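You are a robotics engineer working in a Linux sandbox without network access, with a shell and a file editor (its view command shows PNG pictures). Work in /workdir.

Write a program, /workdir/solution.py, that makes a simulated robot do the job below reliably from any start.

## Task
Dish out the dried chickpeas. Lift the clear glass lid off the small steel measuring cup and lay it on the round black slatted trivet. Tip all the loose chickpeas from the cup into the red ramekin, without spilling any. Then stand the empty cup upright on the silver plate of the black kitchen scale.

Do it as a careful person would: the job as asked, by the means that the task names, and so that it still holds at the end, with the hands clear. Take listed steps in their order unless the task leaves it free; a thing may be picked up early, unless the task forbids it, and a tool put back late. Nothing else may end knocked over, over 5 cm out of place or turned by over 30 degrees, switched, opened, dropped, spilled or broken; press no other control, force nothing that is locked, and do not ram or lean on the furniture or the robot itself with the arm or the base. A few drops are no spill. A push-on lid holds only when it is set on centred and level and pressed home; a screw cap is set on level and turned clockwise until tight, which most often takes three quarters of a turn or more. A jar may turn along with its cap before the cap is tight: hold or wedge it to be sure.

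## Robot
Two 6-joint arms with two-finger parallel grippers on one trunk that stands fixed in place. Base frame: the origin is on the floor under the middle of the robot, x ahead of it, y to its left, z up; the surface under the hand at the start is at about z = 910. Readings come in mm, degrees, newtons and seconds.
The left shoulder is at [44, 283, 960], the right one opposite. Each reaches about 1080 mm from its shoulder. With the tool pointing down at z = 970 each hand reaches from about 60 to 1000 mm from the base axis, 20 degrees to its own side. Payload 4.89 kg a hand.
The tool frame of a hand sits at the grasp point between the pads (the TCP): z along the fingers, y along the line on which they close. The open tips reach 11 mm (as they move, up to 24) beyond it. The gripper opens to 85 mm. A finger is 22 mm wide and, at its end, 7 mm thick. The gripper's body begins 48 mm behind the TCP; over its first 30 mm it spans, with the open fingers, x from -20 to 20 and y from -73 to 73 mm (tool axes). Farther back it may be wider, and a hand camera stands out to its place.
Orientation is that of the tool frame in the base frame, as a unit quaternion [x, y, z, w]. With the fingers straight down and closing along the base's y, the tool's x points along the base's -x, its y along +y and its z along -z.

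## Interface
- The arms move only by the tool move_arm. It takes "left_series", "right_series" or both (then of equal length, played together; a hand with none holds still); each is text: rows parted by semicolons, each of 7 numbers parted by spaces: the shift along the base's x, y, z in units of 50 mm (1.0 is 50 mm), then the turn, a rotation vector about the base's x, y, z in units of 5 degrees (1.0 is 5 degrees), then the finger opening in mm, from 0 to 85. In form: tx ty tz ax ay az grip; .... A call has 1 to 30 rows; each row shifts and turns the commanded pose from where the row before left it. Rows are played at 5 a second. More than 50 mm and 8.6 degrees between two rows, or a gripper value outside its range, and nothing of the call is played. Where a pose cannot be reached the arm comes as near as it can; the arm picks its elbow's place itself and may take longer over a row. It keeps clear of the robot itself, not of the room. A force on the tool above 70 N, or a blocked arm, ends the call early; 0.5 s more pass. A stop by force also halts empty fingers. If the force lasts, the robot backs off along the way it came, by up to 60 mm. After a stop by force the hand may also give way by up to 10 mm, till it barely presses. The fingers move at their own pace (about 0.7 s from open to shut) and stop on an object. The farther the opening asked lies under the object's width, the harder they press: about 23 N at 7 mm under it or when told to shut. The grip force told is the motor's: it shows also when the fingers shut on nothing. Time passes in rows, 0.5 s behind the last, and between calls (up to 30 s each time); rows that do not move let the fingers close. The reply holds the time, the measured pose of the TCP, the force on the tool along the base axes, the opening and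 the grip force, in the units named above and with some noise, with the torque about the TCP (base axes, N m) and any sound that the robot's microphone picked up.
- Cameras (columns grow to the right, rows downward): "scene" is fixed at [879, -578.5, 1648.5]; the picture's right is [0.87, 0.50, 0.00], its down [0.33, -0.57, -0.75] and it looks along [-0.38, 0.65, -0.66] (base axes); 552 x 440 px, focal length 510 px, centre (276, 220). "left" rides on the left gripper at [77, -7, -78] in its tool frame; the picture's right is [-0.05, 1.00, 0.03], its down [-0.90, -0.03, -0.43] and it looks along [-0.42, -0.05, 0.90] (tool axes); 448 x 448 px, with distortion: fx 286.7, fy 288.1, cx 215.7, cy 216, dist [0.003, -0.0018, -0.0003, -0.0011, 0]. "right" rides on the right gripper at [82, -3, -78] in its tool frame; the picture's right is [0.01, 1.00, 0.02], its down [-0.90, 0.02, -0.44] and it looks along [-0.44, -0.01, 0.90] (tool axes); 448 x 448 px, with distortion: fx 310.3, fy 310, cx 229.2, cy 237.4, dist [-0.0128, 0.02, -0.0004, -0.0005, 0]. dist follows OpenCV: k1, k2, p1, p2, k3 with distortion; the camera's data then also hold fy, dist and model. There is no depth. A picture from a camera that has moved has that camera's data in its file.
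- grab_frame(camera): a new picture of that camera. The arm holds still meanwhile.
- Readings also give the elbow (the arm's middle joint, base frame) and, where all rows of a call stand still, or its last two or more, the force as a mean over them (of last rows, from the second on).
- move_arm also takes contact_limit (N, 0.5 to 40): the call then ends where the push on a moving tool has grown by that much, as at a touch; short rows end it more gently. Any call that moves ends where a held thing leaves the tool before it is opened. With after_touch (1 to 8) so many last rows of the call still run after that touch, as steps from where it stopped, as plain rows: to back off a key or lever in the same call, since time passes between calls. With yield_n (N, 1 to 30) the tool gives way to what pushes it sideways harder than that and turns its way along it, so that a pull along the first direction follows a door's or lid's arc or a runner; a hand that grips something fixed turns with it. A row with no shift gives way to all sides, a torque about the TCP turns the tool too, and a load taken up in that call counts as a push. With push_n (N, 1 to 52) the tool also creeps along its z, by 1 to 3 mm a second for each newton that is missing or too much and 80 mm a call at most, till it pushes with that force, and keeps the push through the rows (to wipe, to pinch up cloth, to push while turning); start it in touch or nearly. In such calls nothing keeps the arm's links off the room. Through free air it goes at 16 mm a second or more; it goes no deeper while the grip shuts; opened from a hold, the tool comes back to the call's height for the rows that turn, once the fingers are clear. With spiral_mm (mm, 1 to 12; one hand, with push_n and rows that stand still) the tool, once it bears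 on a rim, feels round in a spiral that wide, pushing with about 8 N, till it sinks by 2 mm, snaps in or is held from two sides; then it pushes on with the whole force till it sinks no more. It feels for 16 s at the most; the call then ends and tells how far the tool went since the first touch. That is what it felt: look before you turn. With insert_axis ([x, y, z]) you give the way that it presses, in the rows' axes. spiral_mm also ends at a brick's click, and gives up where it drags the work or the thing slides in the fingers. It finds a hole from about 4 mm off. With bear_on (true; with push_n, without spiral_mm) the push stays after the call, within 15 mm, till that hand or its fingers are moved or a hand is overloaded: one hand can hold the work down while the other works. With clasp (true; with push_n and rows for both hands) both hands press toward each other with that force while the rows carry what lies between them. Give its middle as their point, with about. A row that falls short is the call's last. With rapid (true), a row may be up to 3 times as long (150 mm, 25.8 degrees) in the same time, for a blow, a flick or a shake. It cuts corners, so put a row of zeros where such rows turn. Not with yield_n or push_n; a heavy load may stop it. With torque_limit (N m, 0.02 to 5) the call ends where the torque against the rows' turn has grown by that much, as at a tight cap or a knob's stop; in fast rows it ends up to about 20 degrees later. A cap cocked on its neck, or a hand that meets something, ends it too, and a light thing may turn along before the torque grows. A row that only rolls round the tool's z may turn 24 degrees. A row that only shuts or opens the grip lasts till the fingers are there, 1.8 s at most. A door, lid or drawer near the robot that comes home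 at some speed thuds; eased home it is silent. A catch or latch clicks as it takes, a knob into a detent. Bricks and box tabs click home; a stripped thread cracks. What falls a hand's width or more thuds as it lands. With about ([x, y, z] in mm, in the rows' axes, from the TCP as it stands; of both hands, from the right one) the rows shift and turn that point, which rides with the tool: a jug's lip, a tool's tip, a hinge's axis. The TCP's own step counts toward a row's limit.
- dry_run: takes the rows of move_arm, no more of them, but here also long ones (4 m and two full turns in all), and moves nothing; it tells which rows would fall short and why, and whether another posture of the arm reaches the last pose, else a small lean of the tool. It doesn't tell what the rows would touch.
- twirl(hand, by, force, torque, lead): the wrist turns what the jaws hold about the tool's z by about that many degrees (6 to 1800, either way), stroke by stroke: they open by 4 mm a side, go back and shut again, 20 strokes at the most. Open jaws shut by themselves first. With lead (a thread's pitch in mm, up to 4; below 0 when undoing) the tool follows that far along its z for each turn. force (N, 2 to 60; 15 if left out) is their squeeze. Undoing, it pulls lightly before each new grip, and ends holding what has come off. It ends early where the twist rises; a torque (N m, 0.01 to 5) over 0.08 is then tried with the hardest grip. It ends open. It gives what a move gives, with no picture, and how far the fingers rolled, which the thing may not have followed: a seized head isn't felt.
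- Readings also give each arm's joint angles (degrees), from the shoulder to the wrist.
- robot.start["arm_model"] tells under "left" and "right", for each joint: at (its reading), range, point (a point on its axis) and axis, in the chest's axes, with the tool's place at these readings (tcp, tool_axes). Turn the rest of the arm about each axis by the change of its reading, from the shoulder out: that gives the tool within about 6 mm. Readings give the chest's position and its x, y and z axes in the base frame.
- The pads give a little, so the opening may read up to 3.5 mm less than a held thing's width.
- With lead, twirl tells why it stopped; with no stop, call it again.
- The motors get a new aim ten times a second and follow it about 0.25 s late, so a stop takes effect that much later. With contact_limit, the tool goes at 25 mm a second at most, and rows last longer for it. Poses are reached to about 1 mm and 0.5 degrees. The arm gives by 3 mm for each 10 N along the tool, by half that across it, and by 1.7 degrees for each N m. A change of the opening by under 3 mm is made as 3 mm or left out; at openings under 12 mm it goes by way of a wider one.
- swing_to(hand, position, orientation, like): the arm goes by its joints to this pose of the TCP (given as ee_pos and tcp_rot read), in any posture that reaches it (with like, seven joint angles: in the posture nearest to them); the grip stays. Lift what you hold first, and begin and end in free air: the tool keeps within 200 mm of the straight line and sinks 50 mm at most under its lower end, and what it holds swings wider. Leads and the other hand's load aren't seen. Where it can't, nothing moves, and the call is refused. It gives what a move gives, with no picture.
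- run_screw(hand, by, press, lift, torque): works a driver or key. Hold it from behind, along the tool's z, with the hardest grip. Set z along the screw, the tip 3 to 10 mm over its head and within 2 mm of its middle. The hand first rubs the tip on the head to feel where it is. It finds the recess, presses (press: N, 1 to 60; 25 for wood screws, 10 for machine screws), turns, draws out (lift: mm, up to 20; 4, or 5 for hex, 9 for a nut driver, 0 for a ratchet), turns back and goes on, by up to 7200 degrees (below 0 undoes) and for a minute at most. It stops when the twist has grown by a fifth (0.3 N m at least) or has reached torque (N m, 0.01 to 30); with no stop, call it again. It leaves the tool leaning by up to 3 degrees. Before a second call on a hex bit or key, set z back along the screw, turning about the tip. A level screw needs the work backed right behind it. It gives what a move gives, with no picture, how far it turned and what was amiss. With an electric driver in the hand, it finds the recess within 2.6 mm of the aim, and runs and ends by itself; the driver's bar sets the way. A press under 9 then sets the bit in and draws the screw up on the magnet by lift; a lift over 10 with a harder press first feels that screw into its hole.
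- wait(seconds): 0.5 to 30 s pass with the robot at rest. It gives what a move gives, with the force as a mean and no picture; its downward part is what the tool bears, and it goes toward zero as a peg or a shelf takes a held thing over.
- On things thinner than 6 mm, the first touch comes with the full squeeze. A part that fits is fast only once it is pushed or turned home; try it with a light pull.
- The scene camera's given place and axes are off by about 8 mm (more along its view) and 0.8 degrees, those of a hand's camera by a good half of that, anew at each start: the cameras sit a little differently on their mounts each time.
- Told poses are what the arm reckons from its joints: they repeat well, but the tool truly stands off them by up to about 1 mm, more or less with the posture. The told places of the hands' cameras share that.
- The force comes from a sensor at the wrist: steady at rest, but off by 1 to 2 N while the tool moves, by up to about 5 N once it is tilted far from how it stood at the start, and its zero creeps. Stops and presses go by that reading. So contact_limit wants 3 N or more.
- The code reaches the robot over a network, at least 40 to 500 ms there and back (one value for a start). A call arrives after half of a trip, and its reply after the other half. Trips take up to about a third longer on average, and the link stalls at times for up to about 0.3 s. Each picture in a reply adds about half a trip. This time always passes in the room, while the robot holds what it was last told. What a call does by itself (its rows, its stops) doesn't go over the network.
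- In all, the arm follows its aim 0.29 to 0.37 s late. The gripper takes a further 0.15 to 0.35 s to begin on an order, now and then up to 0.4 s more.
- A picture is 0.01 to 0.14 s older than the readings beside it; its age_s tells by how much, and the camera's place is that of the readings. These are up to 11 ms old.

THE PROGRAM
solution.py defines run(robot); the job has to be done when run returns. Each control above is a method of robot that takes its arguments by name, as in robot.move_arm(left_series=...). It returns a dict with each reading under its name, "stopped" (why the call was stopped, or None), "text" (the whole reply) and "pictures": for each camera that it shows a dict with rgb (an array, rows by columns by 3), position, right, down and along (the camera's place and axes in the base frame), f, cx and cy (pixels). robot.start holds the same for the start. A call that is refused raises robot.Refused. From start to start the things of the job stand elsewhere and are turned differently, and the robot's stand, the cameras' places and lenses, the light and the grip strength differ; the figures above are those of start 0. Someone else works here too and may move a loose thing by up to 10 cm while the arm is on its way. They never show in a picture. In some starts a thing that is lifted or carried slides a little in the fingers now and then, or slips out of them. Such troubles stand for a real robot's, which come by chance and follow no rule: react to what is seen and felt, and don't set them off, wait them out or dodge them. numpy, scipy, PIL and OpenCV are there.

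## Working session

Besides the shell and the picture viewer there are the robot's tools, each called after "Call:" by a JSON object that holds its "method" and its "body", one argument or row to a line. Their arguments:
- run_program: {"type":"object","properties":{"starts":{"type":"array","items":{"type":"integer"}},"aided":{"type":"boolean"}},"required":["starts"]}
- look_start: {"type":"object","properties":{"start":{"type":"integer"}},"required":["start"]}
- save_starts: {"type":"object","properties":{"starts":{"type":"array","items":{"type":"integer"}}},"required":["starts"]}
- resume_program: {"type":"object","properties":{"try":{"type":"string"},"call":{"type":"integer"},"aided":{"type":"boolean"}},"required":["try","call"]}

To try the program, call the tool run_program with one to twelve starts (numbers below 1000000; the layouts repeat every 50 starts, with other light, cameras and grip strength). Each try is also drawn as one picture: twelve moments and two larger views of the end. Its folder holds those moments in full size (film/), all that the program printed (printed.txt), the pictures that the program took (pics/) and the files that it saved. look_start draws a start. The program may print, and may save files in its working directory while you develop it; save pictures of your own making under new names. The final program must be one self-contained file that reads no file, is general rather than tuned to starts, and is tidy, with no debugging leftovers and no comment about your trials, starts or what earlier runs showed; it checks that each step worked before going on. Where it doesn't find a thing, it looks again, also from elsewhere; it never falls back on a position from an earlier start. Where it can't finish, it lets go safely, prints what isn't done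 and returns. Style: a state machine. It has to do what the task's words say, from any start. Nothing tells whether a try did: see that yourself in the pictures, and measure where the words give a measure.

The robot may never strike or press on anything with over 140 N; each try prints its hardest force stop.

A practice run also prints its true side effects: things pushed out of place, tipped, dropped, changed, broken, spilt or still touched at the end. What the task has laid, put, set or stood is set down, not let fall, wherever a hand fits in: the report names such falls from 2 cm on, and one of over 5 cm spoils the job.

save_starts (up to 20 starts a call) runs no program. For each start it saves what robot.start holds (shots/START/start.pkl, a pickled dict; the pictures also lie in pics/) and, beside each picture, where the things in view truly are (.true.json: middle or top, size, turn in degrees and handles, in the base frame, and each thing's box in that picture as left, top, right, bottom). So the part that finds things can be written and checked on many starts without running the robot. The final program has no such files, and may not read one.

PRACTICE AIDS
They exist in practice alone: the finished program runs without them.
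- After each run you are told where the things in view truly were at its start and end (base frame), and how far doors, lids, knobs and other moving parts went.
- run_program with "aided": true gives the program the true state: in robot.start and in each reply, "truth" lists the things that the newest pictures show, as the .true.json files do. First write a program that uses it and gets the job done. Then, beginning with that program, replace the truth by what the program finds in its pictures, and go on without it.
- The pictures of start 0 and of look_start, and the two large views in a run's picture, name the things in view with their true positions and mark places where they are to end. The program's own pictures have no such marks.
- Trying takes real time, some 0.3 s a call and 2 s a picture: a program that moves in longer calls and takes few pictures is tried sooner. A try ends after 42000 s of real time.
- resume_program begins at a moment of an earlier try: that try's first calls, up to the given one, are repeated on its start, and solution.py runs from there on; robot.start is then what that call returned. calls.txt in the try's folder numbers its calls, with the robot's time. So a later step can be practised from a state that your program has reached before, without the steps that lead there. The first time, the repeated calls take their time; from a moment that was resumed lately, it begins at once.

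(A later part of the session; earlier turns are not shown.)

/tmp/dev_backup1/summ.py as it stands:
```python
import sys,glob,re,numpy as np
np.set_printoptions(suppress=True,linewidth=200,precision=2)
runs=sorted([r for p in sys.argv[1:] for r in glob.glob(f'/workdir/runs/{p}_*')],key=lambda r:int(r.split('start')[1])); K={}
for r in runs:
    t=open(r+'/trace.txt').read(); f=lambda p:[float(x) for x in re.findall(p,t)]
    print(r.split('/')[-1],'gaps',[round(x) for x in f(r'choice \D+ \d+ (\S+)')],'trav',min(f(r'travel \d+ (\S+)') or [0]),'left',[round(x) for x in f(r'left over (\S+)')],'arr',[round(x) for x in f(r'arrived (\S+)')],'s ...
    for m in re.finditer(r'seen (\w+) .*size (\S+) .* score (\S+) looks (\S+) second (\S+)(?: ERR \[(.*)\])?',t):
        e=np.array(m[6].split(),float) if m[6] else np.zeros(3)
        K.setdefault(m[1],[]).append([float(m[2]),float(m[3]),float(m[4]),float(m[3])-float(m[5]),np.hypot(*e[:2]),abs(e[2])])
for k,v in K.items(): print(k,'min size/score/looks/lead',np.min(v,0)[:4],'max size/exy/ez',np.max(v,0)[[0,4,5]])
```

Call:
{"method": "run_program", "body": {
  "starts": [11,50,58,60,63,65,67,64],
  "aided": true
}}

```text
start 11: the program ran to its end; ended at 226 s after 95 calls; force stops 0; side effects: none; picture: runs/019_start11/film.png
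truly, at the start (base frame, mm): glass jar lid middle [453.0, 40.0, 975.0], turned -85.0 degrees; trivet top [460.0, 268.0, 932.0], turned -173.0 degrees; measuring cup middle [457.0, -2.0, 940.0], turned -85.0 degrees; ramekin middle [693.0, 168.0, 937.0], turned -136.0 degrees; scale plate top [873.0, -2.0, 934.0], turned -75.0 degrees; coconut oil bowl middle [487.0, -198.0, 949.0], turned -85.0 degrees; lavender bottle cap middle [537.0, -275.0, 975.0], turned -67.0 degrees; coconut oil lump middle [476.0, -186.0, 927.0]; coconut oil lump middle [511.0, -206.0, 927.0]; coconut oil lump middle [473.0, -219.0, 925.0]; coconut oil lump middle [501.0, -223.0, 926.0]; ribbed glass bowl middle [636.0, -92.0, 959.0], turned -56.0 degrees; lavender oil bottle middle [537.0, -275.0, 946.0], turned -67.0 degrees; tea tree bottle cap middle [528.0, -331.0, 975.0], turned -104.0 degrees; shea butter bowl middle [630.0, -252.0, 949.0], turned -75.0 degrees; tea tree oil bottle middle [528.0, -331.0, 946.0], turned -104.0 degrees
truly, at the end (base frame, mm): glass jar lid middle [462.0, 267.0, 941.0], turned -85.0 degrees; trivet top [460.0, 268.0, 932.0], turned -173.0 degrees; measuring cup middle [872.0, -43.0, 960.0], turned -93.0 degrees; ramekin middle [693.0, 168.0, 937.0], turned -136.0 degrees; scale plate top [873.0, -2.0, 934.0], turned -75.0 degrees; pot holder middle [451.0, 564.0, 920.0], turned -115.0 degrees; teaspoon middle [450.0, -622.0, 921.0], turned 75.0 degrees; spoon middle [512.0, -561.0, 923.0], turned 84.0 degrees; tea tree bottle cap middle [528.0, -331.0, 975.0], turned -104.0 degrees; tea tree oil bottle middle [528.0, -331.0, 946.0], turned -104.0 degrees; timer dial middle [616.0, -629.0, 962.0], turned to 0.0 degrees (shut 0.0, open 355.0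); lavender bottle cap middle [537.0, -275.0, 975.0], turned -67.0 degrees
truly, parts that move: scale power button slides from 0 (shut) to 2 (open) mm: -0 at the start, -0 to -0 on the way, -0 at the end; scale tare button slides from 0 (shut) to 2 (open) mm: -0 at the start, -0 to -0 on the way, -0 at the end; timer dial turns from 0 (shut) to 355 (open) degrees: 0 at the start, 0 to 0 on the way, 0 at the end; hot plate dial turns from 0 (shut) to 165 (open) degrees: 0 at the start, 0 to 0 on the way, 0 at the end
The job is done.

start 50: the program ran to its end; ended at 266 s after 106 calls; force stops 0; side effects: none; picture: runs/019_start50/film.png
truly, at the start (base frame, mm): glass jar lid middle [420.0, 16.0, 971.0], turned -86.0 degrees; trivet top [414.0, 167.0, 928.0], turned -171.0 degrees; measuring cup middle [423.0, -26.0, 936.0], turned -86.0 degrees; ramekin middle [676.0, 144.0, 933.0], turned 147.0 degrees; scale plate top [848.0, -45.0, 930.0], turned -87.0 degrees; hot plate dial middle [621.0, 361.0, 978.0], turned to 0.0 degrees (shut 0.0, open 165.0); trivet middle [414.0, 167.0, 919.0], turned -171.0 degrees; coconut oil bowl middle [451.0, -222.0, 944.0], turned -86.0 degrees; shallow saucepan middle [701.0, 474.0, 1027.0], turned 134.0 degrees; pot holder middle [409.0, 457.0, 916.0], turned -87.0 degrees; coconut oil lump middle [440.0, -210.0, 923.0]; ribbed glass bowl middle [554.0, -79.0, 955.0], turned -42.0 degrees; coconut oil lump middle [437.0, -243.0, 921.0]; coconut oil lump middle [475.0, -231.0, 923.0]; lavender bottle cap middle [466.0, -346.0, 971.0], turned -124.0 degrees; electric hot plate middle [711.0, 417.0, 946.0], turned -86.0 degrees
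truly, at the end (base frame, mm): glass jar lid middle [416.0, 168.0, 937.0], turned -86.0 degrees; trivet top [414.0, 167.0, 928.0], turned -171.0 degrees; measuring cup middle [811.0, -31.0, 956.0], turned 161.0 degrees; ramekin middle [676.0, 144.0, 933.0], turned 147.0 degrees; scale plate top [848.0, -45.0, 930.0], turned -87.0 degrees; tea tree bottle cap middle [500.0, -391.0, 971.0], turned -70.0 degrees; lavender bottle cap middle [466.0, -346.0, 971.0], turned -124.0 degrees; pot holder middle [409.0, 457.0, 916.0], turned -87.0 degrees; teaspoon middle [398.0, -632.0, 917.0], turned 80.0 degrees; spoon middle [475.0, -611.0, 919.0], turned 73.0 degrees; tea tree oil bottle middle [500.0, -391.0, 942.0], turned -70.0 degrees; lavender oil bottle middle [466.0, -346.0, 942.0], turned -124.0 degrees; timer dial middle [575.0, -655.0, 958.0], turned to 0.0 degrees (shut 0.0, open 355.0); hot plate dial middle [621.0, 361.0, 978.0], turned to 0.0 degrees (shut 0.0, open 165.0)
truly, parts that move: hot plate dial turns from 0 (shut) to 165 (open) degrees: 0 at the start, 0 to 0 on the way, 0 at the end; scale tare button slides from 0 (shut) to 2 (open) mm: -0 at the start, -0 to -0 on the way, -0 at the end; scale power button slides from 0 (shut) to 2 (open) mm: -0 at the start, -0 to -0 on the way, -0 at the end; timer dial turns from 0 (shut) to 355 (open) degrees: 0 at the start, 0 to 0 on the way, 0 at the end
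pour: there is no room to pour
The job is done.

start 58: the program ran to its end; ended at 223 s after 99 calls; force stops 0; side effects: none; picture: runs/019_start58/film.png
truly, at the start (base frame, mm): glass jar lid middle [422.0, -34.0, 968.0], turned -84.0 degrees; trivet top [400.0, 160.0, 925.0], turned -177.0 degrees; measuring cup middle [426.0, -76.0, 933.0], turned -84.0 degrees; ramekin middle [581.0, 88.0, 930.0], turned 42.0 degrees; scale plate top [846.0, -63.0, 927.0], turned -74.0 degrees; coconut oil bowl middle [463.0, -271.0, 942.0], turned -84.0 degrees; lavender bottle cap middle [515.0, -347.0, 968.0], turned -65.0 degrees; coconut oil lump middle [451.0, -260.0, 920.0]; trivet middle [400.0, 160.0, 916.0], turned -177.0 degrees; coconut oil lump middle [449.0, -292.0, 918.0]; coconut oil lump middle [486.0, -279.0, 920.0]; tea tree bottle cap middle [493.0, -393.0, 968.0], turned -126.0 degrees; coconut oil lump middle [477.0, -295.0, 919.0]; ribbed glass bowl middle [599.0, -158.0, 952.0], turned -59.0 degrees; hot plate dial middle [607.0, 318.0, 975.0], turned to 0.0 degrees (shut 0.0, open 165.0); lavender oil bottle middle [515.0, -347.0, 939.0], turned -65.0 degrees
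truly, at the end (base frame, mm): glass jar lid middle [401.0, 161.0, 934.0], turned -84.0 degrees; trivet top [400.0, 160.0, 925.0], turned -177.0 degrees; measuring cup middle [848.0, -105.0, 953.0], turned -87.0 degrees; ramekin middle [581.0, 88.0, 930.0], turned 42.0 degrees; scale plate top [846.0, -63.0, 927.0], turned -74.0 degrees; tea tree bottle cap middle [493.0, -393.0, 968.0], turned -126.0 degrees; pot holder middle [401.0, 443.0, 913.0], turned -61.0 degrees; lavender bottle cap middle [515.0, -347.0, 968.0], turned -65.0 degrees; tea tree oil bottle middle [493.0, -393.0, 939.0], turned -126.0 degrees; teaspoon middle [439.0, -696.0, 914.0], turned 76.0 degrees; spoon middle [514.0, -629.0, 916.0], turned 61.0 degrees; lavender oil bottle middle [515.0, -347.0, 939.0], turned -65.0 degrees; coconut oil bowl middle [463.0, -271.0, 942.0], turned -84.0 degrees; coconut oil lump middle [449.0, -292.0, 918.0]
truly, parts that move: hot plate dial turns from 0 (shut) to 165 (open) degrees: 0 at the start, 0 to 0 on the way, 0 at the end; scale power button slides from 0 (shut) to 2 (open) mm: -0 at the start, -0 to -0 on the way, -0 at the end; scale tare button slides from 0 (shut) to 2 (open) mm: -0 at the start, -0 to -0 on the way, -0 at the end; top island chest drawer slides from 0 (shut) to 475 (open) mm: 0 at the start, 0 to 0 on the way, 0 at the end
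The job is done.

start 60: the program ran to its end; ended at 199 s after 95 calls; force stops 0; side effects: none; picture: runs/019_start60/film.png
truly, at the start (base frame, mm): glass jar lid middle [489.0, 32.0, 977.0], turned -84.0 degrees; trivet top [438.0, 241.0, 934.0], turned -83.0 degrees; measuring cup middle [494.0, -10.0, 942.0], turned -84.0 degrees; ramekin middle [665.0, 142.0, 939.0], turned 161.0 degrees; scale plate top [914.0, -30.0, 936.0], turned -85.0 degrees; tea tree bottle cap middle [558.0, -330.0, 977.0], turned -98.0 degrees; lavender bottle cap middle [584.0, -280.0, 977.0], turned -65.0 degrees; coconut oil bowl middle [531.0, -205.0, 951.0], turned -84.0 degrees; tea tree oil bottle middle [558.0, -330.0, 948.0], turned -98.0 degrees; lavender oil bottle middle [584.0, -280.0, 948.0], turned -65.0 degrees; coconut oil lump middle [518.0, -226.0, 927.0]; coconut oil lump middle [546.0, -229.0, 928.0]; coconut oil lump middle [555.0, -212.0, 929.0]; coconut oil lump middle [520.0, -194.0, 929.0]; shea butter bowl middle [676.0, -254.0, 951.0], turned -74.0 degrees; shea butter lump middle [663.0, -262.0, 930.0]
truly, at the end (base frame, mm): glass jar lid middle [440.0, 240.0, 943.0], turned -84.0 degrees; trivet top [438.0, 241.0, 934.0], turned -83.0 degrees; measuring cup middle [905.0, -71.0, 962.0], turned -103.0 degrees; ramekin middle [665.0, 142.0, 939.0], turned 161.0 degrees; scale plate top [914.0, -30.0, 936.0], turned -85.0 degrees; pot holder middle [445.0, 511.0, 922.0], turned -79.0 degrees; teaspoon middle [507.0, -609.0, 923.0], turned 71.0 degrees; tea tree bottle cap middle [558.0, -330.0, 977.0], turned -98.0 degrees
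truly, parts that move: scale tare button slides from 0 (shut) to 2 (open) mm: -0 at the start, -0 to -0 on the way, -0 at the end; scale power button slides from 0 (shut) to 2 (open) mm: -0 at the start, -0 to -0 on the way, -0 at the end; hot plate dial turns from 0 (shut) to 165 (open) degrees: 0 at the start, 0 to 0 on the way, 0 at the end
The job is done.

start 63: the program ran to its end; ended at 239 s after 108 calls; force stops 0; side effects: none; picture: runs/019_start63/film.png
truly, at the start (base frame, mm): glass jar lid middle [429.0, 34.0, 964.0], turned -86.0 degrees; trivet top [429.0, 203.0, 921.0], turned -3.0 degrees; measuring cup middle [432.0, -9.0, 929.0], turned -86.0 degrees; ramekin middle [643.0, 70.0, 926.0], turned -37.0 degrees; scale plate top [874.0, -56.0, 923.0], turned -95.0 degrees; coconut oil bowl middle [462.0, -205.0, 938.0], turned -86.0 degrees; coconut oil lump middle [451.0, -193.0, 916.0]; coconut oil lump middle [448.0, -225.0, 914.0]; ribbed glass bowl middle [561.0, -47.0, 948.0], turned -48.0 degrees; lavender bottle cap middle [462.0, -320.0, 964.0], turned -17.0 degrees; coconut oil lump middle [485.0, -213.0, 916.0]; coconut oil lump middle [476.0, -229.0, 915.0]; lavender oil bottle middle [462.0, -320.0, 935.0], turned -17.0 degrees; shea butter bowl middle [605.0, -259.0, 938.0], turned -76.0 degrees; trivet middle [429.0, 203.0, 912.0], turned -3.0 degrees; shea butter lump middle [591.0, -267.0, 917.0]
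truly, at the end (base frame, mm): glass jar lid middle [430.0, 204.0, 930.0], turned -82.0 degrees; trivet top [429.0, 203.0, 921.0], turned -3.0 degrees; measuring cup middle [835.0, -40.0, 949.0], turned 158.0 degrees; ramekin middle [643.0, 70.0, 926.0], turned -37.0 degrees; pot holder middle [412.0, 498.0, 909.0], turned -97.0 degrees; teaspoon middle [414.0, -610.0, 911.0], turned 79.0 degrees; lavender bottle cap middle [462.0, -320.0, 964.0], turned -17.0 degrees; tea tree bottle cap middle [552.0, -374.0, 964.0], turned -67.0 degrees; spoon middle [496.0, -606.0, 912.0], turned 67.0 degrees; lavender oil bottle middle [462.0, -320.0, 935.0], turned -17.0 degrees; timer dial middle [589.0, -636.0, 951.0], turned to 0.0 degrees (shut 0.0, open 355.0); tea tree oil bottle middle [552.0, -374.0, 935.0], turned -67.0 degrees
truly, parts that move: scale tare button slides from 0 (shut) to 2 (open) mm: -0 at the start, -0 to -0 on the way, -0 at the end; scale power button slides from 0 (shut) to 2 (open) mm: -0 at the start, -0 to -0 on the way, -0 at the end; timer dial turns from 0 (shut) to 355 (open) degrees: 0 at the start, 0 to 0 on the way, 0 at the end; hot plate dial turns from 0 (shut) to 165 (open) degrees: 0 at the start, 0 to 0 on the way, 0 at the end; top island chest drawer slides from 0 (shut) to 475 (open) mm: 0 at the start, 0 to 0 on the way, 0 at the end
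take_cup: the cup slipped out of the fingers
The job is done.

start 65: the program ran to its end; ended at 198 s after 95 calls; force stops 0; side effects: none; picture: runs/019_start65/film.png
truly, at the start (base frame, mm): glass jar lid middle [420.0, 36.0, 976.0], turned -87.0 degrees; trivet top [400.0, 272.0, 933.0], turned -21.0 degrees; measuring cup middle [422.0, -6.0, 941.0], turned -87.0 degrees; ramekin middle [639.0, 56.0, 938.0], turned -10.0 degrees; scale plate top [874.0, -26.0, 935.0], turned -76.0 degrees; lavender bottle cap middle [471.0, -299.0, 976.0], turned -85.0 degrees; tea tree bottle cap middle [506.0, -329.0, 976.0], turned -117.0 degrees; shea butter bowl middle [589.0, -262.0, 950.0], turned -77.0 degrees; lavender oil bottle middle [471.0, -299.0, 947.0], turned -85.0 degrees; tea tree oil bottle middle [506.0, -329.0, 947.0], turned -117.0 degrees; coconut oil bowl middle [447.0, -204.0, 950.0], turned -87.0 degrees; shea butter lump middle [575.0, -269.0, 929.0]; coconut oil lump middle [461.0, -228.0, 927.0]; shea butter lump middle [572.0, -246.0, 926.0]; coconut oil lump middle [471.0, -212.0, 928.0]; shea butter lump middle [608.0, -251.0, 930.0]
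truly, at the end (base frame, mm): glass jar lid middle [401.0, 272.0, 942.0], turned -87.0 degrees; trivet top [400.0, 272.0, 933.0], turned -21.0 degrees; measuring cup middle [867.0, -67.0, 961.0], turned -98.0 degrees; ramekin middle [639.0, 56.0, 938.0], turned -10.0 degrees; scale plate top [874.0, -26.0, 935.0], turned -76.0 degrees; pot holder middle [430.0, 533.0, 921.0], turned -94.0 degrees; teaspoon middle [404.0, -609.0, 922.0], turned 88.0 degrees; spoon middle [453.0, -560.0, 924.0], turned 88.0 degrees; tea tree bottle cap middle [506.0, -329.0, 976.0], turned -117.0 degrees; lavender bottle cap middle [471.0, -299.0, 976.0], turned -85.0 degrees; timer dial middle [564.0, -638.0, 963.0], turned to 0.0 degrees (shut 0.0, open 355.0); tea tree oil bottle middle [506.0, -329.0, 947.0], turned -117.0 degrees; lavender oil bottle middle [471.0, -299.0, 947.0], turned -85.0 degrees; kitchen timer middle [564.0, -638.0, 933.0], turned -102.0 degrees; trivet middle [400.0, 272.0, 924.0], turned -21.0 degrees; hot plate dial middle [627.0, 376.0, 983.0], turned to 0.0 degrees (shut 0.0, open 165.0)
truly, parts that move: scale tare button slides from 0 (shut) to 2 (open) mm: -0 at the start, -0 to -0 on the way, -0 at the end; scale power button slides from 0 (shut) to 2 (open) mm: -0 at the start, -0 to -0 on the way, -0 at the end; timer dial turns from 0 (shut) to 355 (open) degrees: 0 at the start, 0 to 0 on the way, 0 at the end; hot plate dial turns from 0 (shut) to 165 (open) degrees: 0 at the start, 0 to 0 on the way, 0 at the end; top island chest drawer slides from 0 (shut) to 475 (open) mm: 0 at the start, 0 to 0 on the way, 0 at the end
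The job is done.

start 67: the program ran to its end; ended at 217 s after 98 calls; force stops 0; side effects: none; picture: runs/019_start67/film.png
truly, at the start (base frame, mm): glass jar lid middle [461.0, -2.0, 974.0], turned -91.0 degrees; trivet top [489.0, 216.0, 931.0], turned 107.0 degrees; measuring cup middle [461.0, -45.0, 939.0], turned -91.0 degrees; ramekin middle [730.0, 64.0, 936.0], turned -62.0 degrees; scale plate top [913.0, -98.0, 933.0], turned -98.0 degrees; coconut oil bowl middle [474.0, -243.0, 948.0], turned -91.0 degrees; coconut oil lump middle [464.0, -230.0, 926.0]; lavender bottle cap middle [517.0, -324.0, 974.0], turned -72.0 degrees; coconut oil lump middle [459.0, -262.0, 924.0]; trivet middle [489.0, 216.0, 922.0], turned 107.0 degrees; coconut oil lump middle [497.0, -253.0, 926.0]; coconut oil lump middle [486.0, -269.0, 925.0]; ribbed glass bowl middle [596.0, -142.0, 958.0], turned -86.0 degrees; lavender oil bottle middle [517.0, -324.0, 945.0], turned -72.0 degrees
truly, at the end (base frame, mm): glass jar lid middle [491.0, 216.0, 940.0], turned -91.0 degrees; trivet top [489.0, 216.0, 931.0], turned 107.0 degrees; measuring cup middle [882.0, -70.0, 959.0], turned 138.0 degrees; ramekin middle [730.0, 64.0, 936.0], turned -62.0 degrees; scale plate top [913.0, -98.0, 933.0], turned -98.0 degrees; tea tree bottle cap middle [549.0, -399.0, 974.0], turned -108.0 degrees; teaspoon middle [400.0, -662.0, 920.0], turned 69.0 degrees; spoon middle [450.0, -642.0, 922.0], turned 59.0 degrees; pot holder middle [504.0, 520.0, 919.0], turned -117.0 degrees; lavender bottle cap middle [517.0, -324.0, 974.0], turned -72.0 degrees; tea tree oil bottle middle [549.0, -399.0, 945.0], turned -108.0 degrees; timer dial middle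 [565.0, -683.0, 961.0], turned to 0.0 degrees (shut 0.0, open 355.0); lavender oil bottle middle [517.0, -324.0, 945.0], turned -72.0 degrees; lotion jar lid middle [645.0, -541.0, 960.0], turned -136.0 degrees
truly, parts that move: scale tare button slides from 0 (shut) to 2 (open) mm: -0 at the start, -0 to -0 on the way, -0 at the end; scale power button slides from 0 (shut) to 2 (open) mm: -0 at the start, -0 to -0 on the way, -0 at the end; timer dial turns from 0 (shut) to 355 (open) degrees: 0 at the start, 0 to 0 on the way, 0 at the end; hot plate dial turns from 0 (shut) to 165 (open) degrees: 0 at the start, 0 to 0 on the way, 0 at the end; top island chest drawer slides from 0 (shut) to 475 (open) mm: 0 at the start, 0 to 0 on the way, 0 at the end
The job is done.

start 64: the program ran to its end; ended at 285 s after 128 calls; force stops 0; side effects: none; picture: runs/019_start64/film.png
truly, at the start (base frame, mm): glass jar lid middle [463.0, -101.0, 964.0], turned -96.0 degrees; trivet top [522.0, 142.0, 921.0], turned -121.0 degrees; measuring cup middle [458.0, -143.0, 929.0], turned -96.0 degrees; ramekin middle [648.0, -76.0, 926.0], turned 91.0 degrees; scale plate top [903.0, -230.0, 923.0], turned -108.0 degrees; trivet middle [522.0, 142.0, 912.0], turned -121.0 degrees; coconut oil bowl middle [451.0, -341.0, 938.0], turned -96.0 degrees; coconut oil lump middle [443.0, -328.0, 916.0]; tea tree bottle cap middle [451.0, -446.0, 964.0], turned -96.0 degrees; coconut oil lump middle [434.0, -359.0, 914.0]; lavender bottle cap middle [486.0, -426.0, 964.0], turned -78.0 degrees; ribbed glass bowl middle [565.0, -250.0, 948.0], turned -120.0 degrees; coconut oil lump middle [473.0, -354.0, 916.0]; coconut oil lump middle [460.0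, -368.0, 915.0]
truly, at the end (base frame, mm): glass jar lid middle [523.0, 143.0, 930.0], turned -128.0 degrees; trivet top [522.0, 142.0, 921.0], turned -121.0 degrees; measuring cup middle [907.0, -271.0, 949.0], turned -86.0 degrees; ramekin middle [648.0, -76.0, 926.0], turned 91.0 degrees; scale plate top [903.0, -230.0, 923.0], turned -108.0 degrees; tea tree bottle cap middle [451.0, -446.0, 964.0], turned -96.0 degrees; lavender bottle cap middle [486.0, -426.0, 964.0], turned -78.0 degrees; tea tree oil bottle middle [451.0, -446.0, 935.0], turned -96.0 degrees; lavender oil bottle middle [486.0, -426.0, 935.0], turned -78.0 degrees; coconut oil bowl middle [451.0, -341.0, 938.0], turned -96.0 degrees; coconut oil lump middle [434.0, -359.0, 914.0]; coconut oil lump middle [460.0, -368.0, 915.0]; spoon middle [404.0, -732.0, 912.0], turned 75.0 degrees; coconut oil lump middle [473.0, -354.0, 916.0]; coconut oil lump middle [443.0, -328.0, 916.0]; teaspoon middle [335.0, -750.0, 910.0], turned 64.0 degrees
truly, parts that move: scale power button slides from 0 (shut) to 2 (open) mm: -0 at the start, -0 to -0 on the way, -0 at the end; scale tare button slides from 0 (shut) to 2 (open) mm: -0 at the start, -0 to -0 on the way, -0 at the end; hot plate dial turns from 0 (shut) to 165 (open) degrees: 0 at the start, 0 to 0 on the way, 0 at the end; top island chest drawer slides from 0 (shut) to 475 (open) mm: 0 at the start, 0 to 0 on the way, 0 at the end
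lay_lid: the lid slipped out of the fingers
take_cup: the cup slipped out of the fingers
The job is done.
```

```bash
cd /workdir && python dev/summ.py 019 | cut -c1-320; for r in runs/019*; do echo $r $(grep -h "^plan" $r/trace.txt) $(grep -c "leant\|hardest" $r/trace.txt); done
```

```text
019_start11 gaps [10, 31, 15, 14, 15, 29, 31, 31] trav 15.17 left [0] arr [6519] set [0.3, 1.1] oth psls [] []
019_start50 gaps [11, -3, 15, 13, 15, 15, 15, 33, 30, 30] trav 15.15 left [0] arr [6006] set [0.7, 2.2] oth slpss ['there is no room to pour'] ['lotion jar lid [117. -39.   0.]', 'measuring cup [2. 0. 1.]']
019_start58 gaps [11, 25, 15, 15, 15, 32, 31, 31] trav 15.47 left [0] arr [5975] set [0.5, 3.2] oth plss [] ['measuring cup [ 0.  0. -3.]']
019_start60 gaps [11, 25, 15, 14, 15, 27, 25, 28] trav 15.51 left [15] arr [6681] set [0.8, 2.0] oth psls [] []
019_start63 gaps [10, -5, -5, 15, 15, 15, 29, 29, 21] trav 15.77 left [0] arr [5933] set [2.1, 2.4] oth plsss ['the cup slipped out of the fingers'] ['ribbed glass bowl [2. 0. 0.]']
019_start64 gaps [10, 10, 7, 4, 15, 15, 15, 27, 25, 25] trav 15.01 left [0] arr [5497] set [1.1, 3.3] oth plss ['the lid slipped out of the fingers', 'the cup slipped out of the fingers', 'ramekin'] []
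019_start65 gaps [10, 28, 15, 15, 11, 33, 33, 33] trav 15.06 left [0] arr [5963] set [1.0, 1.0] oth spsl [] ['lotion jar lid [ 96. -38.   0.]', 'measuring cup [-1.  1. -1.]']
019_start67 gaps [11, 13, 15, 15, 15, 26, 31, 30] trav 15.95 left [0] arr [7178] set [0.8, 2.2] oth spsl [] []
confirm {'lid': (0.92, 0.94), 'trivet': (0.94, 1.85), 'cup': (0.98, 1.33), 'ramekin': (0.83, 3.77)}
lid min size/score/looks/lead [0.97 0.25 3.47 0.04] max size/exy/ez [1.01 1.68 1.9 ]
trivet min size/score/looks/lead [1.   0.41 1.19 0.41] max size/exy/ez [1.01 1.75 1.3 ]
cup min size/score/looks/lead [0.97 0.46 1.18 0.  ] max size/exy/ez [1.01 3.36 1.6 ]
ramekin min size/score/looks/lead [1.   0.5  1.35 0.5 ] max size/exy/ez [1.03 2.08 1.6 ]
scale min size/score/looks/lead [0.99 0.69 1.33 0.69] max size/exy/ez [1.   2.06 2.  ]
runs/019_start11 plan [170. 60. 15. 0.] plan [170. 60. 15. 20.] 0
runs/019_start50 plan [170. 90. 0. 30.] plan [310. 0. -15. 30.] plan [320. 0. -15. 15.] 0
runs/019_start58 plan [290. 0. 0. 0.] plan [305. 0. 0. 0.] 0
runs/019_start60 plan [220. 120. 0. 30.] plan [225. 120. 0. 35.] 0
runs/019_start63 plan [300. 0. 15. 30.] plan [310. 0. 15. 10.] 0
runs/019_start64 plan [ 80. -30. 0. 0.] plan [ 85. -30. 0. 10.] 0
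runs/019_start65 plan [170. 30. 0. 30.] plan [170. 30. 0. 50.] 0
runs/019_start67 plan [280. -60. 0. 0.] plan [295. -60. 0. 20.] 0
```

```bash
cd /workdir && wc -l dev/p*.py && cat dev/p0_head.py dev/p6_job.py
```

```text
   91 dev/p0_head.py
   62 dev/p1_body.py
  168 dev/p2_cam.py
  211 dev/p3_find.py
   52 dev/p4_room.py
  191 dev/p5_arm.py
  402 dev/p6_job.py
    6 dev/pan.py
   43 dev/plan_test.py
 1226 total
"""Dish out the chickpeas: lid onto the trivet, chickpeas into the ramekin, cup onto the scale.

Lengths are in mm, angles in degrees; a pose is a (position, rotation matrix) pair in the base
frame. The job itself is the state machine in class Job at the end of the file.
"""
from collections import Counter
from contextlib import suppress
from copy import copy
from dataclasses import dataclass, replace
from itertools import combinations, product

import cv2
import numpy as np
from scipy import ndimage
from scipy.optimize import least_squares, minimize
from scipy.spatial.transform import Rotation

UP = np.array([0.0, 0.0, 1.0])
DOWN = np.diag([-1.0, 1.0, -1.0])       # fingers down, closing along y
OPEN = 85.0


# ---------------------------------------------------------------------------- geometry

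def turn(axis, angle):
    """Rotation matrix (or a stack of them) about the base's 'x', 'y' or 'z'."""
    angle = np.asarray(angle, float)
    vectors = np.radians(angle).reshape(-1, 1) * np.eye(3)["xyz".index(axis)]
    return Rotation.from_rotvec(vectors).as_matrix().reshape(angle.shape + (3, 3))


def heading(angle):
    """Level unit vector(s) at that angle from the base's x."""
    return turn("z", angle)[..., 0]


def bearing(vector):
    return np.degrees(np.arctan2(vector[1], vector[0]))


def unit(vector):
    return vector / np.linalg.norm(vector, axis=-1, keepdims=True)


def dot(a, b):
    return np.sum(a * b, axis=-1)


def apart(a, b):
    """Level distance between points."""
    return np.linalg.norm(np.asarray(a)[..., :2] - np.asarray(b)[..., :2], axis=-1)


def turn_by(vector):
    return Rotation.from_rotvec(vector, degrees=True).as_matrix()


def turn_between(first, second):
    """Rotation vector, in degrees, that takes one orientation to the other."""
    return Rotation.from_matrix(second @ first.T).as_rotvec(degrees=True)


def subdivide(poses, step, swing):
    """The poses after the first, with more put in so that no step is longer than given."""
    fine = []
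    for (p0, r0), (p1, r1) in zip(poses, poses[1:]):
        spin = turn_between(r0, r1)
        count = 1 + int(0.999 * max(np.linalg.norm(p1 - p0) / step, np.linalg.norm(spin) / swing))
        for part in np.arange(1, count + 1) / count:
            fine.append((p0 + part * (p1 - p0), turn_by(part * spin) @ r0))
    return fine


def stack(poses):
    return np.array([p for p, _ in poses]), np.array([r for _, r in poses])


def choices(*ranges):
    """Every combination of the values, as one flat array for each range."""
    return np.array(list(product(*ranges)), float).T


def circles(rings):
    """Points (circle, point, xyz) on circles round the z axis, given as (radius, height)."""
    return np.array([radius * heading(np.arange(0, 360, 5)) + height * UP
                     for radius, height in rings])


BALL = circles((np.cos(angle), np.sin(angle)) for angle in np.linspace(-1.5, 1.5, 11))


# ---------------------------------------------------------------------------- the job

COUNTER = 910.0         # about; the survey measures it
# Views of the survey for the left arm (the right one's are mirrored): x, y, yaw, slant.
SURVEY = ((760, 80, 0, 30), (780, 300, 0, 30), (560, 250, 0, 10), (520, 200, 90, 0),
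          (700, 240, 90, 0), (700, -40, 125, -20), (480, 0, 125, -5))
CHICKPEA = 300          # the grainy area that one makes, in mm^2
CUP_HOLD = 46 * UP      # where the fingers hold the cup
POURING_GRIP = 53       # their slant for pouring, which swings it to about as much the other way
STEEP_GRIP = 15         # their slant where the cup is hemmed in
TIPPING = (*range(84, 92, 2), *range(92, 116))      # the cup's tilt, row by row
SHAKING = (115, 119) * 6

LAY = "laying the lid on the trivet"
POUR = "tipping the chickpeas into the ramekin"
STAND = "standing the cup on the scale"


def facing(yaw, slant):
    """The tool's orientation in which its camera looks that far off the vertical, toward yaw."""
    return turn("z", yaw) @ turn("y", 26 - slant) @ DOWN


def cup_grip(side, slant):
    """The tool's orientation in the cup's frame, with the hand that many degrees off the handle."""
    return turn("z", side) @ turn("y", slant) @ DOWN


def pouring(arm, ramekin, tilt, way, first, last, rise):
    """The poses that tilt the cup toward way, with its lip low over the ramekin.

    On the way down the cup rolls about its own axis, from first to last degrees off that way.
    Over the last degrees it goes up by rise, which makes room for the hand.
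    """
    cup = arm.load
    roll = last + (first - last) * np.clip(1 - tilt / 80, 0, 1)
    tipped = turn("z", way) @ turn("y", tilt)
    angle = np.radians(np.maximum(tilt, 1))
    over = (7 + np.minimum(62 * np.cos(angle), 32 / np.tan(angle)).clip(0)
            + rise * np.interp(tilt, (106, 119), (0, 1)))
    lip = ramekin.top + over[..., None] * UP - 15 * heading(way)
    return arm.holding(lip - tipped @ (cup.size * np.array([CUP.radius, 0, CUP.height])),
                       tipped @ turn("z", -roll - bearing(cup.axes[2])))


def plan_pouring(arm, ramekin, room, ways=range(0, 360, 10), firsts=range(-120, 121, 30),
                 lasts=range(-30, 31, 15), rises=(0, 30)):
    """The best way, first, last and rise for pouring, out of these."""
    _, first, last, rise = plans = choices(ways, firsts, lasts, rises)
    tilts = np.array([0, 15, 30, 45, 60, 70, 80, 90, 98, 106, 112, 119])
    positions, rotations = pouring(arm, ramekin, tilts, *plans[..., None])
    gaps = arm.clearance((positions, rotations), room, HANDLE).min(axis=1)
    cost = (0.1 * abs(last) + 0.03 * abs(first - last) + 0.12 * rise
            + 0.05 * arm.rolling((positions[:, 0], rotations[:, 0])))
    return plans[:, roomiest(np.minimum(gaps, 15), cost, "pour")]


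def carrying(arm, way):
    """The tool's orientation that holds the cup level, with the fingers pointing toward way."""
    return turn("z", way - bearing(arm.load.axes[2])) @ arm.load.axes.T


def plan_standing(arm, plate, room):
    """The best way for the fingers to point as they stand the cup on the plate."""
    ways = np.arange(0, 360, 5)
    positions, rotations = arm.holding(plate.top, carrying(arm, ways) @ arm.load.axes)
    gaps = np.min([arm.clearance((positions + back * (UP - heading(ways)), rotations), room, HANDLE)
                   for back in (0, 40, 80)], axis=0)
    gaps = ndimage.minimum_filter(gaps, 5, mode="wrap")
    return ways[roomiest(gaps, 0.08 * arm.rolling((positions, rotations)), "stand the cup")]


class Job:
    """The state machine: each state is a method that returns the next state, or None to end."""

    TRIES = 6

    def __init__(self, robot):
        self.robot = robot
        self.left, self.right = Arm(robot, "left"), Arm(robot, "right")
        self.room = None
        self.to_do = {LAY, POUR, STAND}
        self.failures = Counter()

    def run(self):
        state = self.survey
        while state:
            note('STATE', state.__name__)  # DEBUG
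            try:
                state = state()
            except Trouble as trouble:
                print(f"{state.__name__}: {trouble}")
                note('TROUBLE', trouble)  # DEBUG
                self.failures[state] += 1
                state = self.recover if self.failures[state] < self.TRIES else self.give_up

    # ---- states

    def decide(self):
        """Go on with the first step that is not done."""
        if self.room is None:
            return self.survey
        if LAY in self.to_do:
            return self.lay_lid if self.left.load else self.take_lid
        if not self.to_do:
            return self.check_lid
        if not self.right.load:
            return self.take_cup
        if POUR not in self.to_do:
            return self.stand_cup
        to_handle, _, upward = self.right.load.axes[2]      # the way that the fingers point
        return self.pour if to_handle < -0.45 and upward > -0.73 else self.move_cup

    def survey(self):
        """Look over the counter with both hands, set the cameras right and find everything."""
        again, shots = self.failures[self.survey], []
        for arm in (self.right, self.left):
            self.make_way(arm)
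            for x, y, yaw, slant in SURVEY:
                target = np.array([x - 15 * again, arm.side * y, COUNTER])
                arm.follow([arm.viewing(target, facing(arm.side * (yaw - 12 * again), slant), 440)])
                shots.append(arm.look())
        level = calibrate(shots, COUNTER)
        if level is None:
            raise Trouble("the pictures don't agree on the counter")
        things = {}
        for kind, floor in ((PLATE, 0), (TRIVET, 0), (RAMEKIN, 0), (LID, CUP.height)):
            found = [thing for thing in find_all(shots, kind, level + floor)
                     if all(apart(thing.foot, other.foot) > 70 for other in things.values())]
            if not found:
                raise Trouble(f"the {kind.name} is not found")
            things[kind] = found[0]
            judge(found[0])  # DEBUG
        things[CUP] = Thing(CUP, things[LID].foot - CUP.height * UP, np.eye(3))
        self.room = Room(shots, level, things)
        return self.decide

    def take_lid(self):
        """The lid lies plug up: the fingers go down beside the plug till they touch its flange."""
        arm = self.left
        self.make_way(arm)
        lid, shots = self.locate(arm, LID, [facing(80, 26), facing(-90, 26)], 175)
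        if self.rests_on(lid, TRIVET, 25):
            return self.check_lid
        lid = refine(shots, lid, shift=0.7, rise=1, size=0.005, lean=2)
        judge(lid)  # DEBUG
        axes = lid.axes if lid.lean > 5 else np.eye(3)
        lid = replace(lid, axes=axes)
        yaws = np.arange(-60, 121, 10)
        rotations = axes @ turn("z", yaws) @ DOWN
        gaps = arm.clearance((np.tile(lid.top + 6 * UP, (len(yaws), 1)), rotations),
                             self.room.without(LID))
        rotation = rotations[roomiest(gaps, 0.02 * abs(yaws), "take the lid")]
        above = lid.top + 32 * axes[:, 2], rotation
        arm.travel(above, self.room)
        self.confirm(arm, lid, 2.5)
        touched = arm.feel((lid.top - 7 * axes[:, 2], rotation))
        note('lid touch', touched, arm.pose[0] - lid.top)  # DEBUG
        if not touched or arm.pose[0][2] > lid.top[2] + 6:
            arm.follow([above], 10)
            raise Trouble("the fingers didn't come down on the lid's flange")
        arm.shift(3 * axes[:, 2])
        self.pick_up(arm, lid, 79.5, above)
        arm.shift(25 * UP, 8)
        return self.decide

    def lay_lid(self):
        arm = self.left
        hand = turn("z", -bearing(-arm.load.axes[0])) @ arm.load.axes.T
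        trivet, _ = self.locate(arm, TRIVET, [hand], 180)
        rest = trivet.top - hand @ arm.load.foot, hand
        arm.travel((rest[0] + 45 * UP, hand), self.room)
        self.confirm(arm, trivet, 8)
        arm.shift(-27 * UP)
        self.set_down(arm, rest)
        return self.check_lid

    def check_lid(self):
        """The lid has to lie flat and wholly on the trivet."""
        self.make_way(self.left)
        self.locate(self.left, TRIVET, [facing(0, 26)], 230)
        lid, _ = self.locate(self.left, LID, [facing(0, 26), facing(90, 26)], 190)
        if not self.rests_on(lid, TRIVET, 35):
            self.to_do.add(LAY)
            raise Trouble("the lid doesn't lie on the trivet")
        self.to_do.discard(LAY)
        return self.decide if self.to_do else self.finish

    def take_cup(self):
        """Take the cup under its rim: from the handle's side for pouring, else as there is room."""
        arm = self.right
        self.make_way(arm)
        cup, shots = self.locate(arm, CUP, [facing(-70, 10), facing(-120, -15)], 220)
        cup = with_handle(shots, cup)
        if cup is None:
            raise Trouble("the cup's handle is not found")
        judge(cup)  # DEBUG
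        middle = cup.at(CUP_HOLD)
        sides, slants = choices(np.r_[-40:41:4, 140:221:4], (POURING_GRIP, STEEP_GRIP))
        rotations = cup.axes @ cup_grip(sides, slants)
        gaps = np.min([arm.clearance((middle - back * rotations[:, :, 2], rotations),
                                     self.room.without(CUP)) for back in (0, 25, 50)], axis=0)
        pours = (slants == POURING_GRIP) & (sides <= 40)
        caution = 2 * self.failures[self.take_cup] * pours
        cost = np.where(pours, 0.15 * abs(sides + 32), 50)
        rotation = rotations[roomiest(gaps - caution, cost, "take the cup")]
        before = middle - 45 * rotation[:, 2], rotation
        arm.travel(before, self.room)
        self.confirm(arm, cup, 3)
        touched = arm.feel((middle, rotation), step=5, force=5)
        if touched and np.linalg.norm(arm.pose[0] - middle) > 4:
            arm.follow([before], 10)
            raise Trouble("the fingers met something on their way round the cup")
        self.pick_up(arm, cup, 78, before)
        arm.shift(64 * UP, 10)
        return self.decide

    def move_cup(self):
        """A cup that isn't held right for pouring is put down, to be taken anew."""
        self.put_aside(self.right)
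        return self.decide

    def pour(self):
        """Tilt the cup over the ramekin till it is empty."""
        arm = self.right
        way, first, _, _ = plan_pouring(arm, self.room.things[RAMEKIN], self.room)
        ramekin, _ = self.locate(arm, RAMEKIN, [carrying(arm, way - first)], 205)
        plan = plan_pouring(arm, ramekin, self.room)
        note('plan', plan)  # DEBUG

        def tilting(*tilts):
            return list(zip(*pouring(arm, ramekin, np.array(tilts), *plan)))

        arm.travel(tilting(0)[0], self.room)
        try:
            arm.follow(tilting(*range(5, 61, 5)), 15, 6)
            ramekin = self.confirm(arm, ramekin, 6)
            arm.follow(tilting(*range(60, 85, 2)), 5, 3)
            arm.look()
            for tilts in (TIPPING, SHAKING, SHAKING):
                way, first, last, _ = plan
                plan = plan_pouring(arm, ramekin, self.room, way + np.arange(-15, 16, 5), [first],
                                    [last], range(0, 51, 5))
                note('plan', plan)  # DEBUG
                arm.follow(tilting(*tilts), 5, 5)
                self.robot.wait(seconds=1)
                left_over = grainy_area(arm.look(), arm.held)
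                note('left over', left_over)  # DEBUG
                if left_over < 0.5 * CHICKPEA and arm.held.lean > 111:
                    break
            arm.follow(tilting(*range(115, 44, -5)), 15, 6)
            arrived = grainy_area(arm.look(), ramekin)
            note('arrived', arrived)  # DEBUG
            if left_over > 4 * CHICKPEA or arrived < 7 * CHICKPEA:
                raise Trouble("the chickpeas are not all in the ramekin")
            self.to_do.discard(POUR)
        finally:
            if not arm.lost_load:
                arm.follow(tilting(*range(round(arm.held.lean), 0, -5), 0), 15, 6)
        return self.decide

    def stand_cup(self):
        arm = self.right
        way = plan_standing(arm, self.room.things[PLATE], self.room)
        for distance in (245, 205):
            plate, _ = self.locate(arm, PLATE, [carrying(arm, way)], distance)
            way = plan_standing(arm, plate, self.room)
        rest = arm.holding(plate.top, carrying(arm, way) @ arm.load.axes)
        arm.travel((rest[0] + 18 * UP, rest[1]), self.room)
        self.set_down(arm, rest)
        return self.check_cup

    def check_cup(self):
        """The cup has to stand wholly on the plate."""
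        cup, _ = self.locate(self.right, CUP, [self.right.pose[1]], 190)
        if not self.rests_on(cup, PLATE, 15):
            raise Trouble("the cup doesn't stand on the scale's plate")
        self.to_do.discard(STAND)
        return self.decide

    def recover(self):
        """After trouble: a hand that has lost its load opens and rises."""
        for arm in (self.left, self.right):
            if arm.lost_load:
                self.robot.wait(seconds=1)
                below = np.append(arm.held.foot[:2], self.room.level + max(arm.load.kind.floors))
                self.room.things[arm.load.kind] = replace(arm.load, foot=below, axes=np.eye(3))
                arm.let_go()
                arm.shift(40 * UP)
        return self.decide

    def give_up(self):
        """Set down whatever is held: on a free part of the counter, or else right below."""
        for arm in (self.left, self.right):
            if arm.load:
                with suppress(Trouble):
                    self.put_aside(arm)
            if arm.load:
                with suppress(Trouble):
                    arm.feel((np.append(arm.pose[0][:2], self.room.level), arm.pose[1]))
                with suppress(Trouble):
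                    arm.let_go()
                    arm.back_off()
        return self.finish

    def finish(self):
        for arm in (self.left, self.right):
            with suppress(Trouble):
                self.make_way(arm)
        undone = [step for step in (LAY, POUR, STAND) if step in self.to_do]
        print("Not done: " + "; ".join(undone) + "." if undone else "The job is done.")

    # ---- what the states share

    def make_way(self, arm):
        """Park the other arm, high up at its own side."""
        other = self.left if arm is self.right else self.right
        park = np.array([340, other.side * 520, COUNTER + 380])
        if np.linalg.norm(other.pose[0] - park) < 20:
            return
        if self.room:
            other.travel((park, DOWN), self.room)
        else:
            other.follow([(park, DOWN)])

    def spot(self, shots, kind, within):
        """Find a thing near where it was last seen and note its place; None if it isn't there."""
        last = self.room.things[kind]
        found = [thing for floor in kind.floors
                 for thing in find_all(shots, kind, self.room.level + floor, last.foot, within)]
        if not found:
            note('not spotted', kind.name)  # DEBUG
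            return None
        best = max(found, key=lambda thing: thing.score - 2 * abs(thing.size - last.size))
        judge(best, found, shots)  # DEBUG
        self.room.things[kind] = best
        return best

    def locate(self, arm, kind, rotations, distance):
        """Measure a thing from close by; where it is missed, look from farther off and aside."""
        misses = 0
        for attempt in range(7):
            expected = self.room.things[kind]
            shots = [arm.look_at(expected.top, turn("z", 15 * (attempt % 3)) @ rotation,
                                 distance + 50 * min(misses, 3), self.room)
                     for rotation in rotations]
            thing = self.spot(shots, kind, 130 + 30 * misses)
            if thing and apart(thing.foot, expected.foot) < 25:
                return thing, shots
            misses = 0 if thing else misses + 1
        raise Trouble(f"the {kind.name} is not found")

    def confirm(self, arm, thing, tolerance):
        """A last look from where the hand is: the thing must not have been moved."""
        now = refine([arm.look()], thing, shift=2.5, size=0.005)
        note('confirm', thing.kind.name, now.score / thing.score, apart(now.foot, thing.foot))  # DEBUG
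        if now.score < 0.62 * thing.score or apart(now.foot, thing.foot) > tolerance:
            raise Trouble(f"the {thing.kind.name} is no longer where it was")
        return now

    def rests_on(self, thing, kind, tolerance):
        support = self.room.things[kind].top
        return apart(thing.foot, support) < tolerance and abs(thing.foot[2] - support[2]) < 5

    def pick_up(self, arm, thing, width, retreat):
        if not arm.close_on(thing, thing.size * width):
            arm.let_go()
            arm.follow([retreat], 10)
            raise Trouble(f"the fingers didn't get hold of the {thing.kind.name}")
        del self.room.things[thing.kind]

    def set_down(self, arm, rest):
        """Lower the load till it touches, which it has to do near that pose, and let go."""
        start = arm.pose
        touched = arm.feel((rest[0] - 9 * UP, rest[1]), step=2)
        note('set', touched, arm.pose[0] - rest[0])  # DEBUG
        if not touched or arm.pose[0][2] > rest[0][2] + 12:
            arm.follow([start], 10)
            raise Trouble(f"the {arm.load.kind.name} didn't touch down where it should")
        self.room.things[arm.load.kind] = arm.held
        arm.let_go()
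        arm.back_off()

    def put_aside(self, arm):
        """Set the load down on the counter nearby, where a slanted hand has room to take it."""
        held = arm.held
        distances, ways, turns = choices(range(0, 300, 25), range(0, 360, 15), range(-180, 180, 20))
        feet = np.append(held.foot[:2], self.room.level) + distances[:, None] * heading(ways)
        axes = turn("z", bearing(held.axes[:, 0]) + turns)
        positions, rotations = arm.holding(feet, axes)
        gaps = np.minimum(
            arm.clearance((positions + 25 * UP, rotations), self.room),
            arm.body.clearance(feet + CUP_HOLD, axes @ cup_grip(-32, POURING_GRIP), self.room)[0])
        best = roomiest(gaps, 0.02 * (distances + abs(turns)), f"set the {held.kind.name} down")
        arm.travel((positions[best] + 25 * UP, rotations[best]), self.room)
        arm.look()
        self.set_down(arm, arm.holding(feet[best], axes[best]))


def run(robot):
    return debug_run(robot)  # DEBUG
    Job(robot).run()
```

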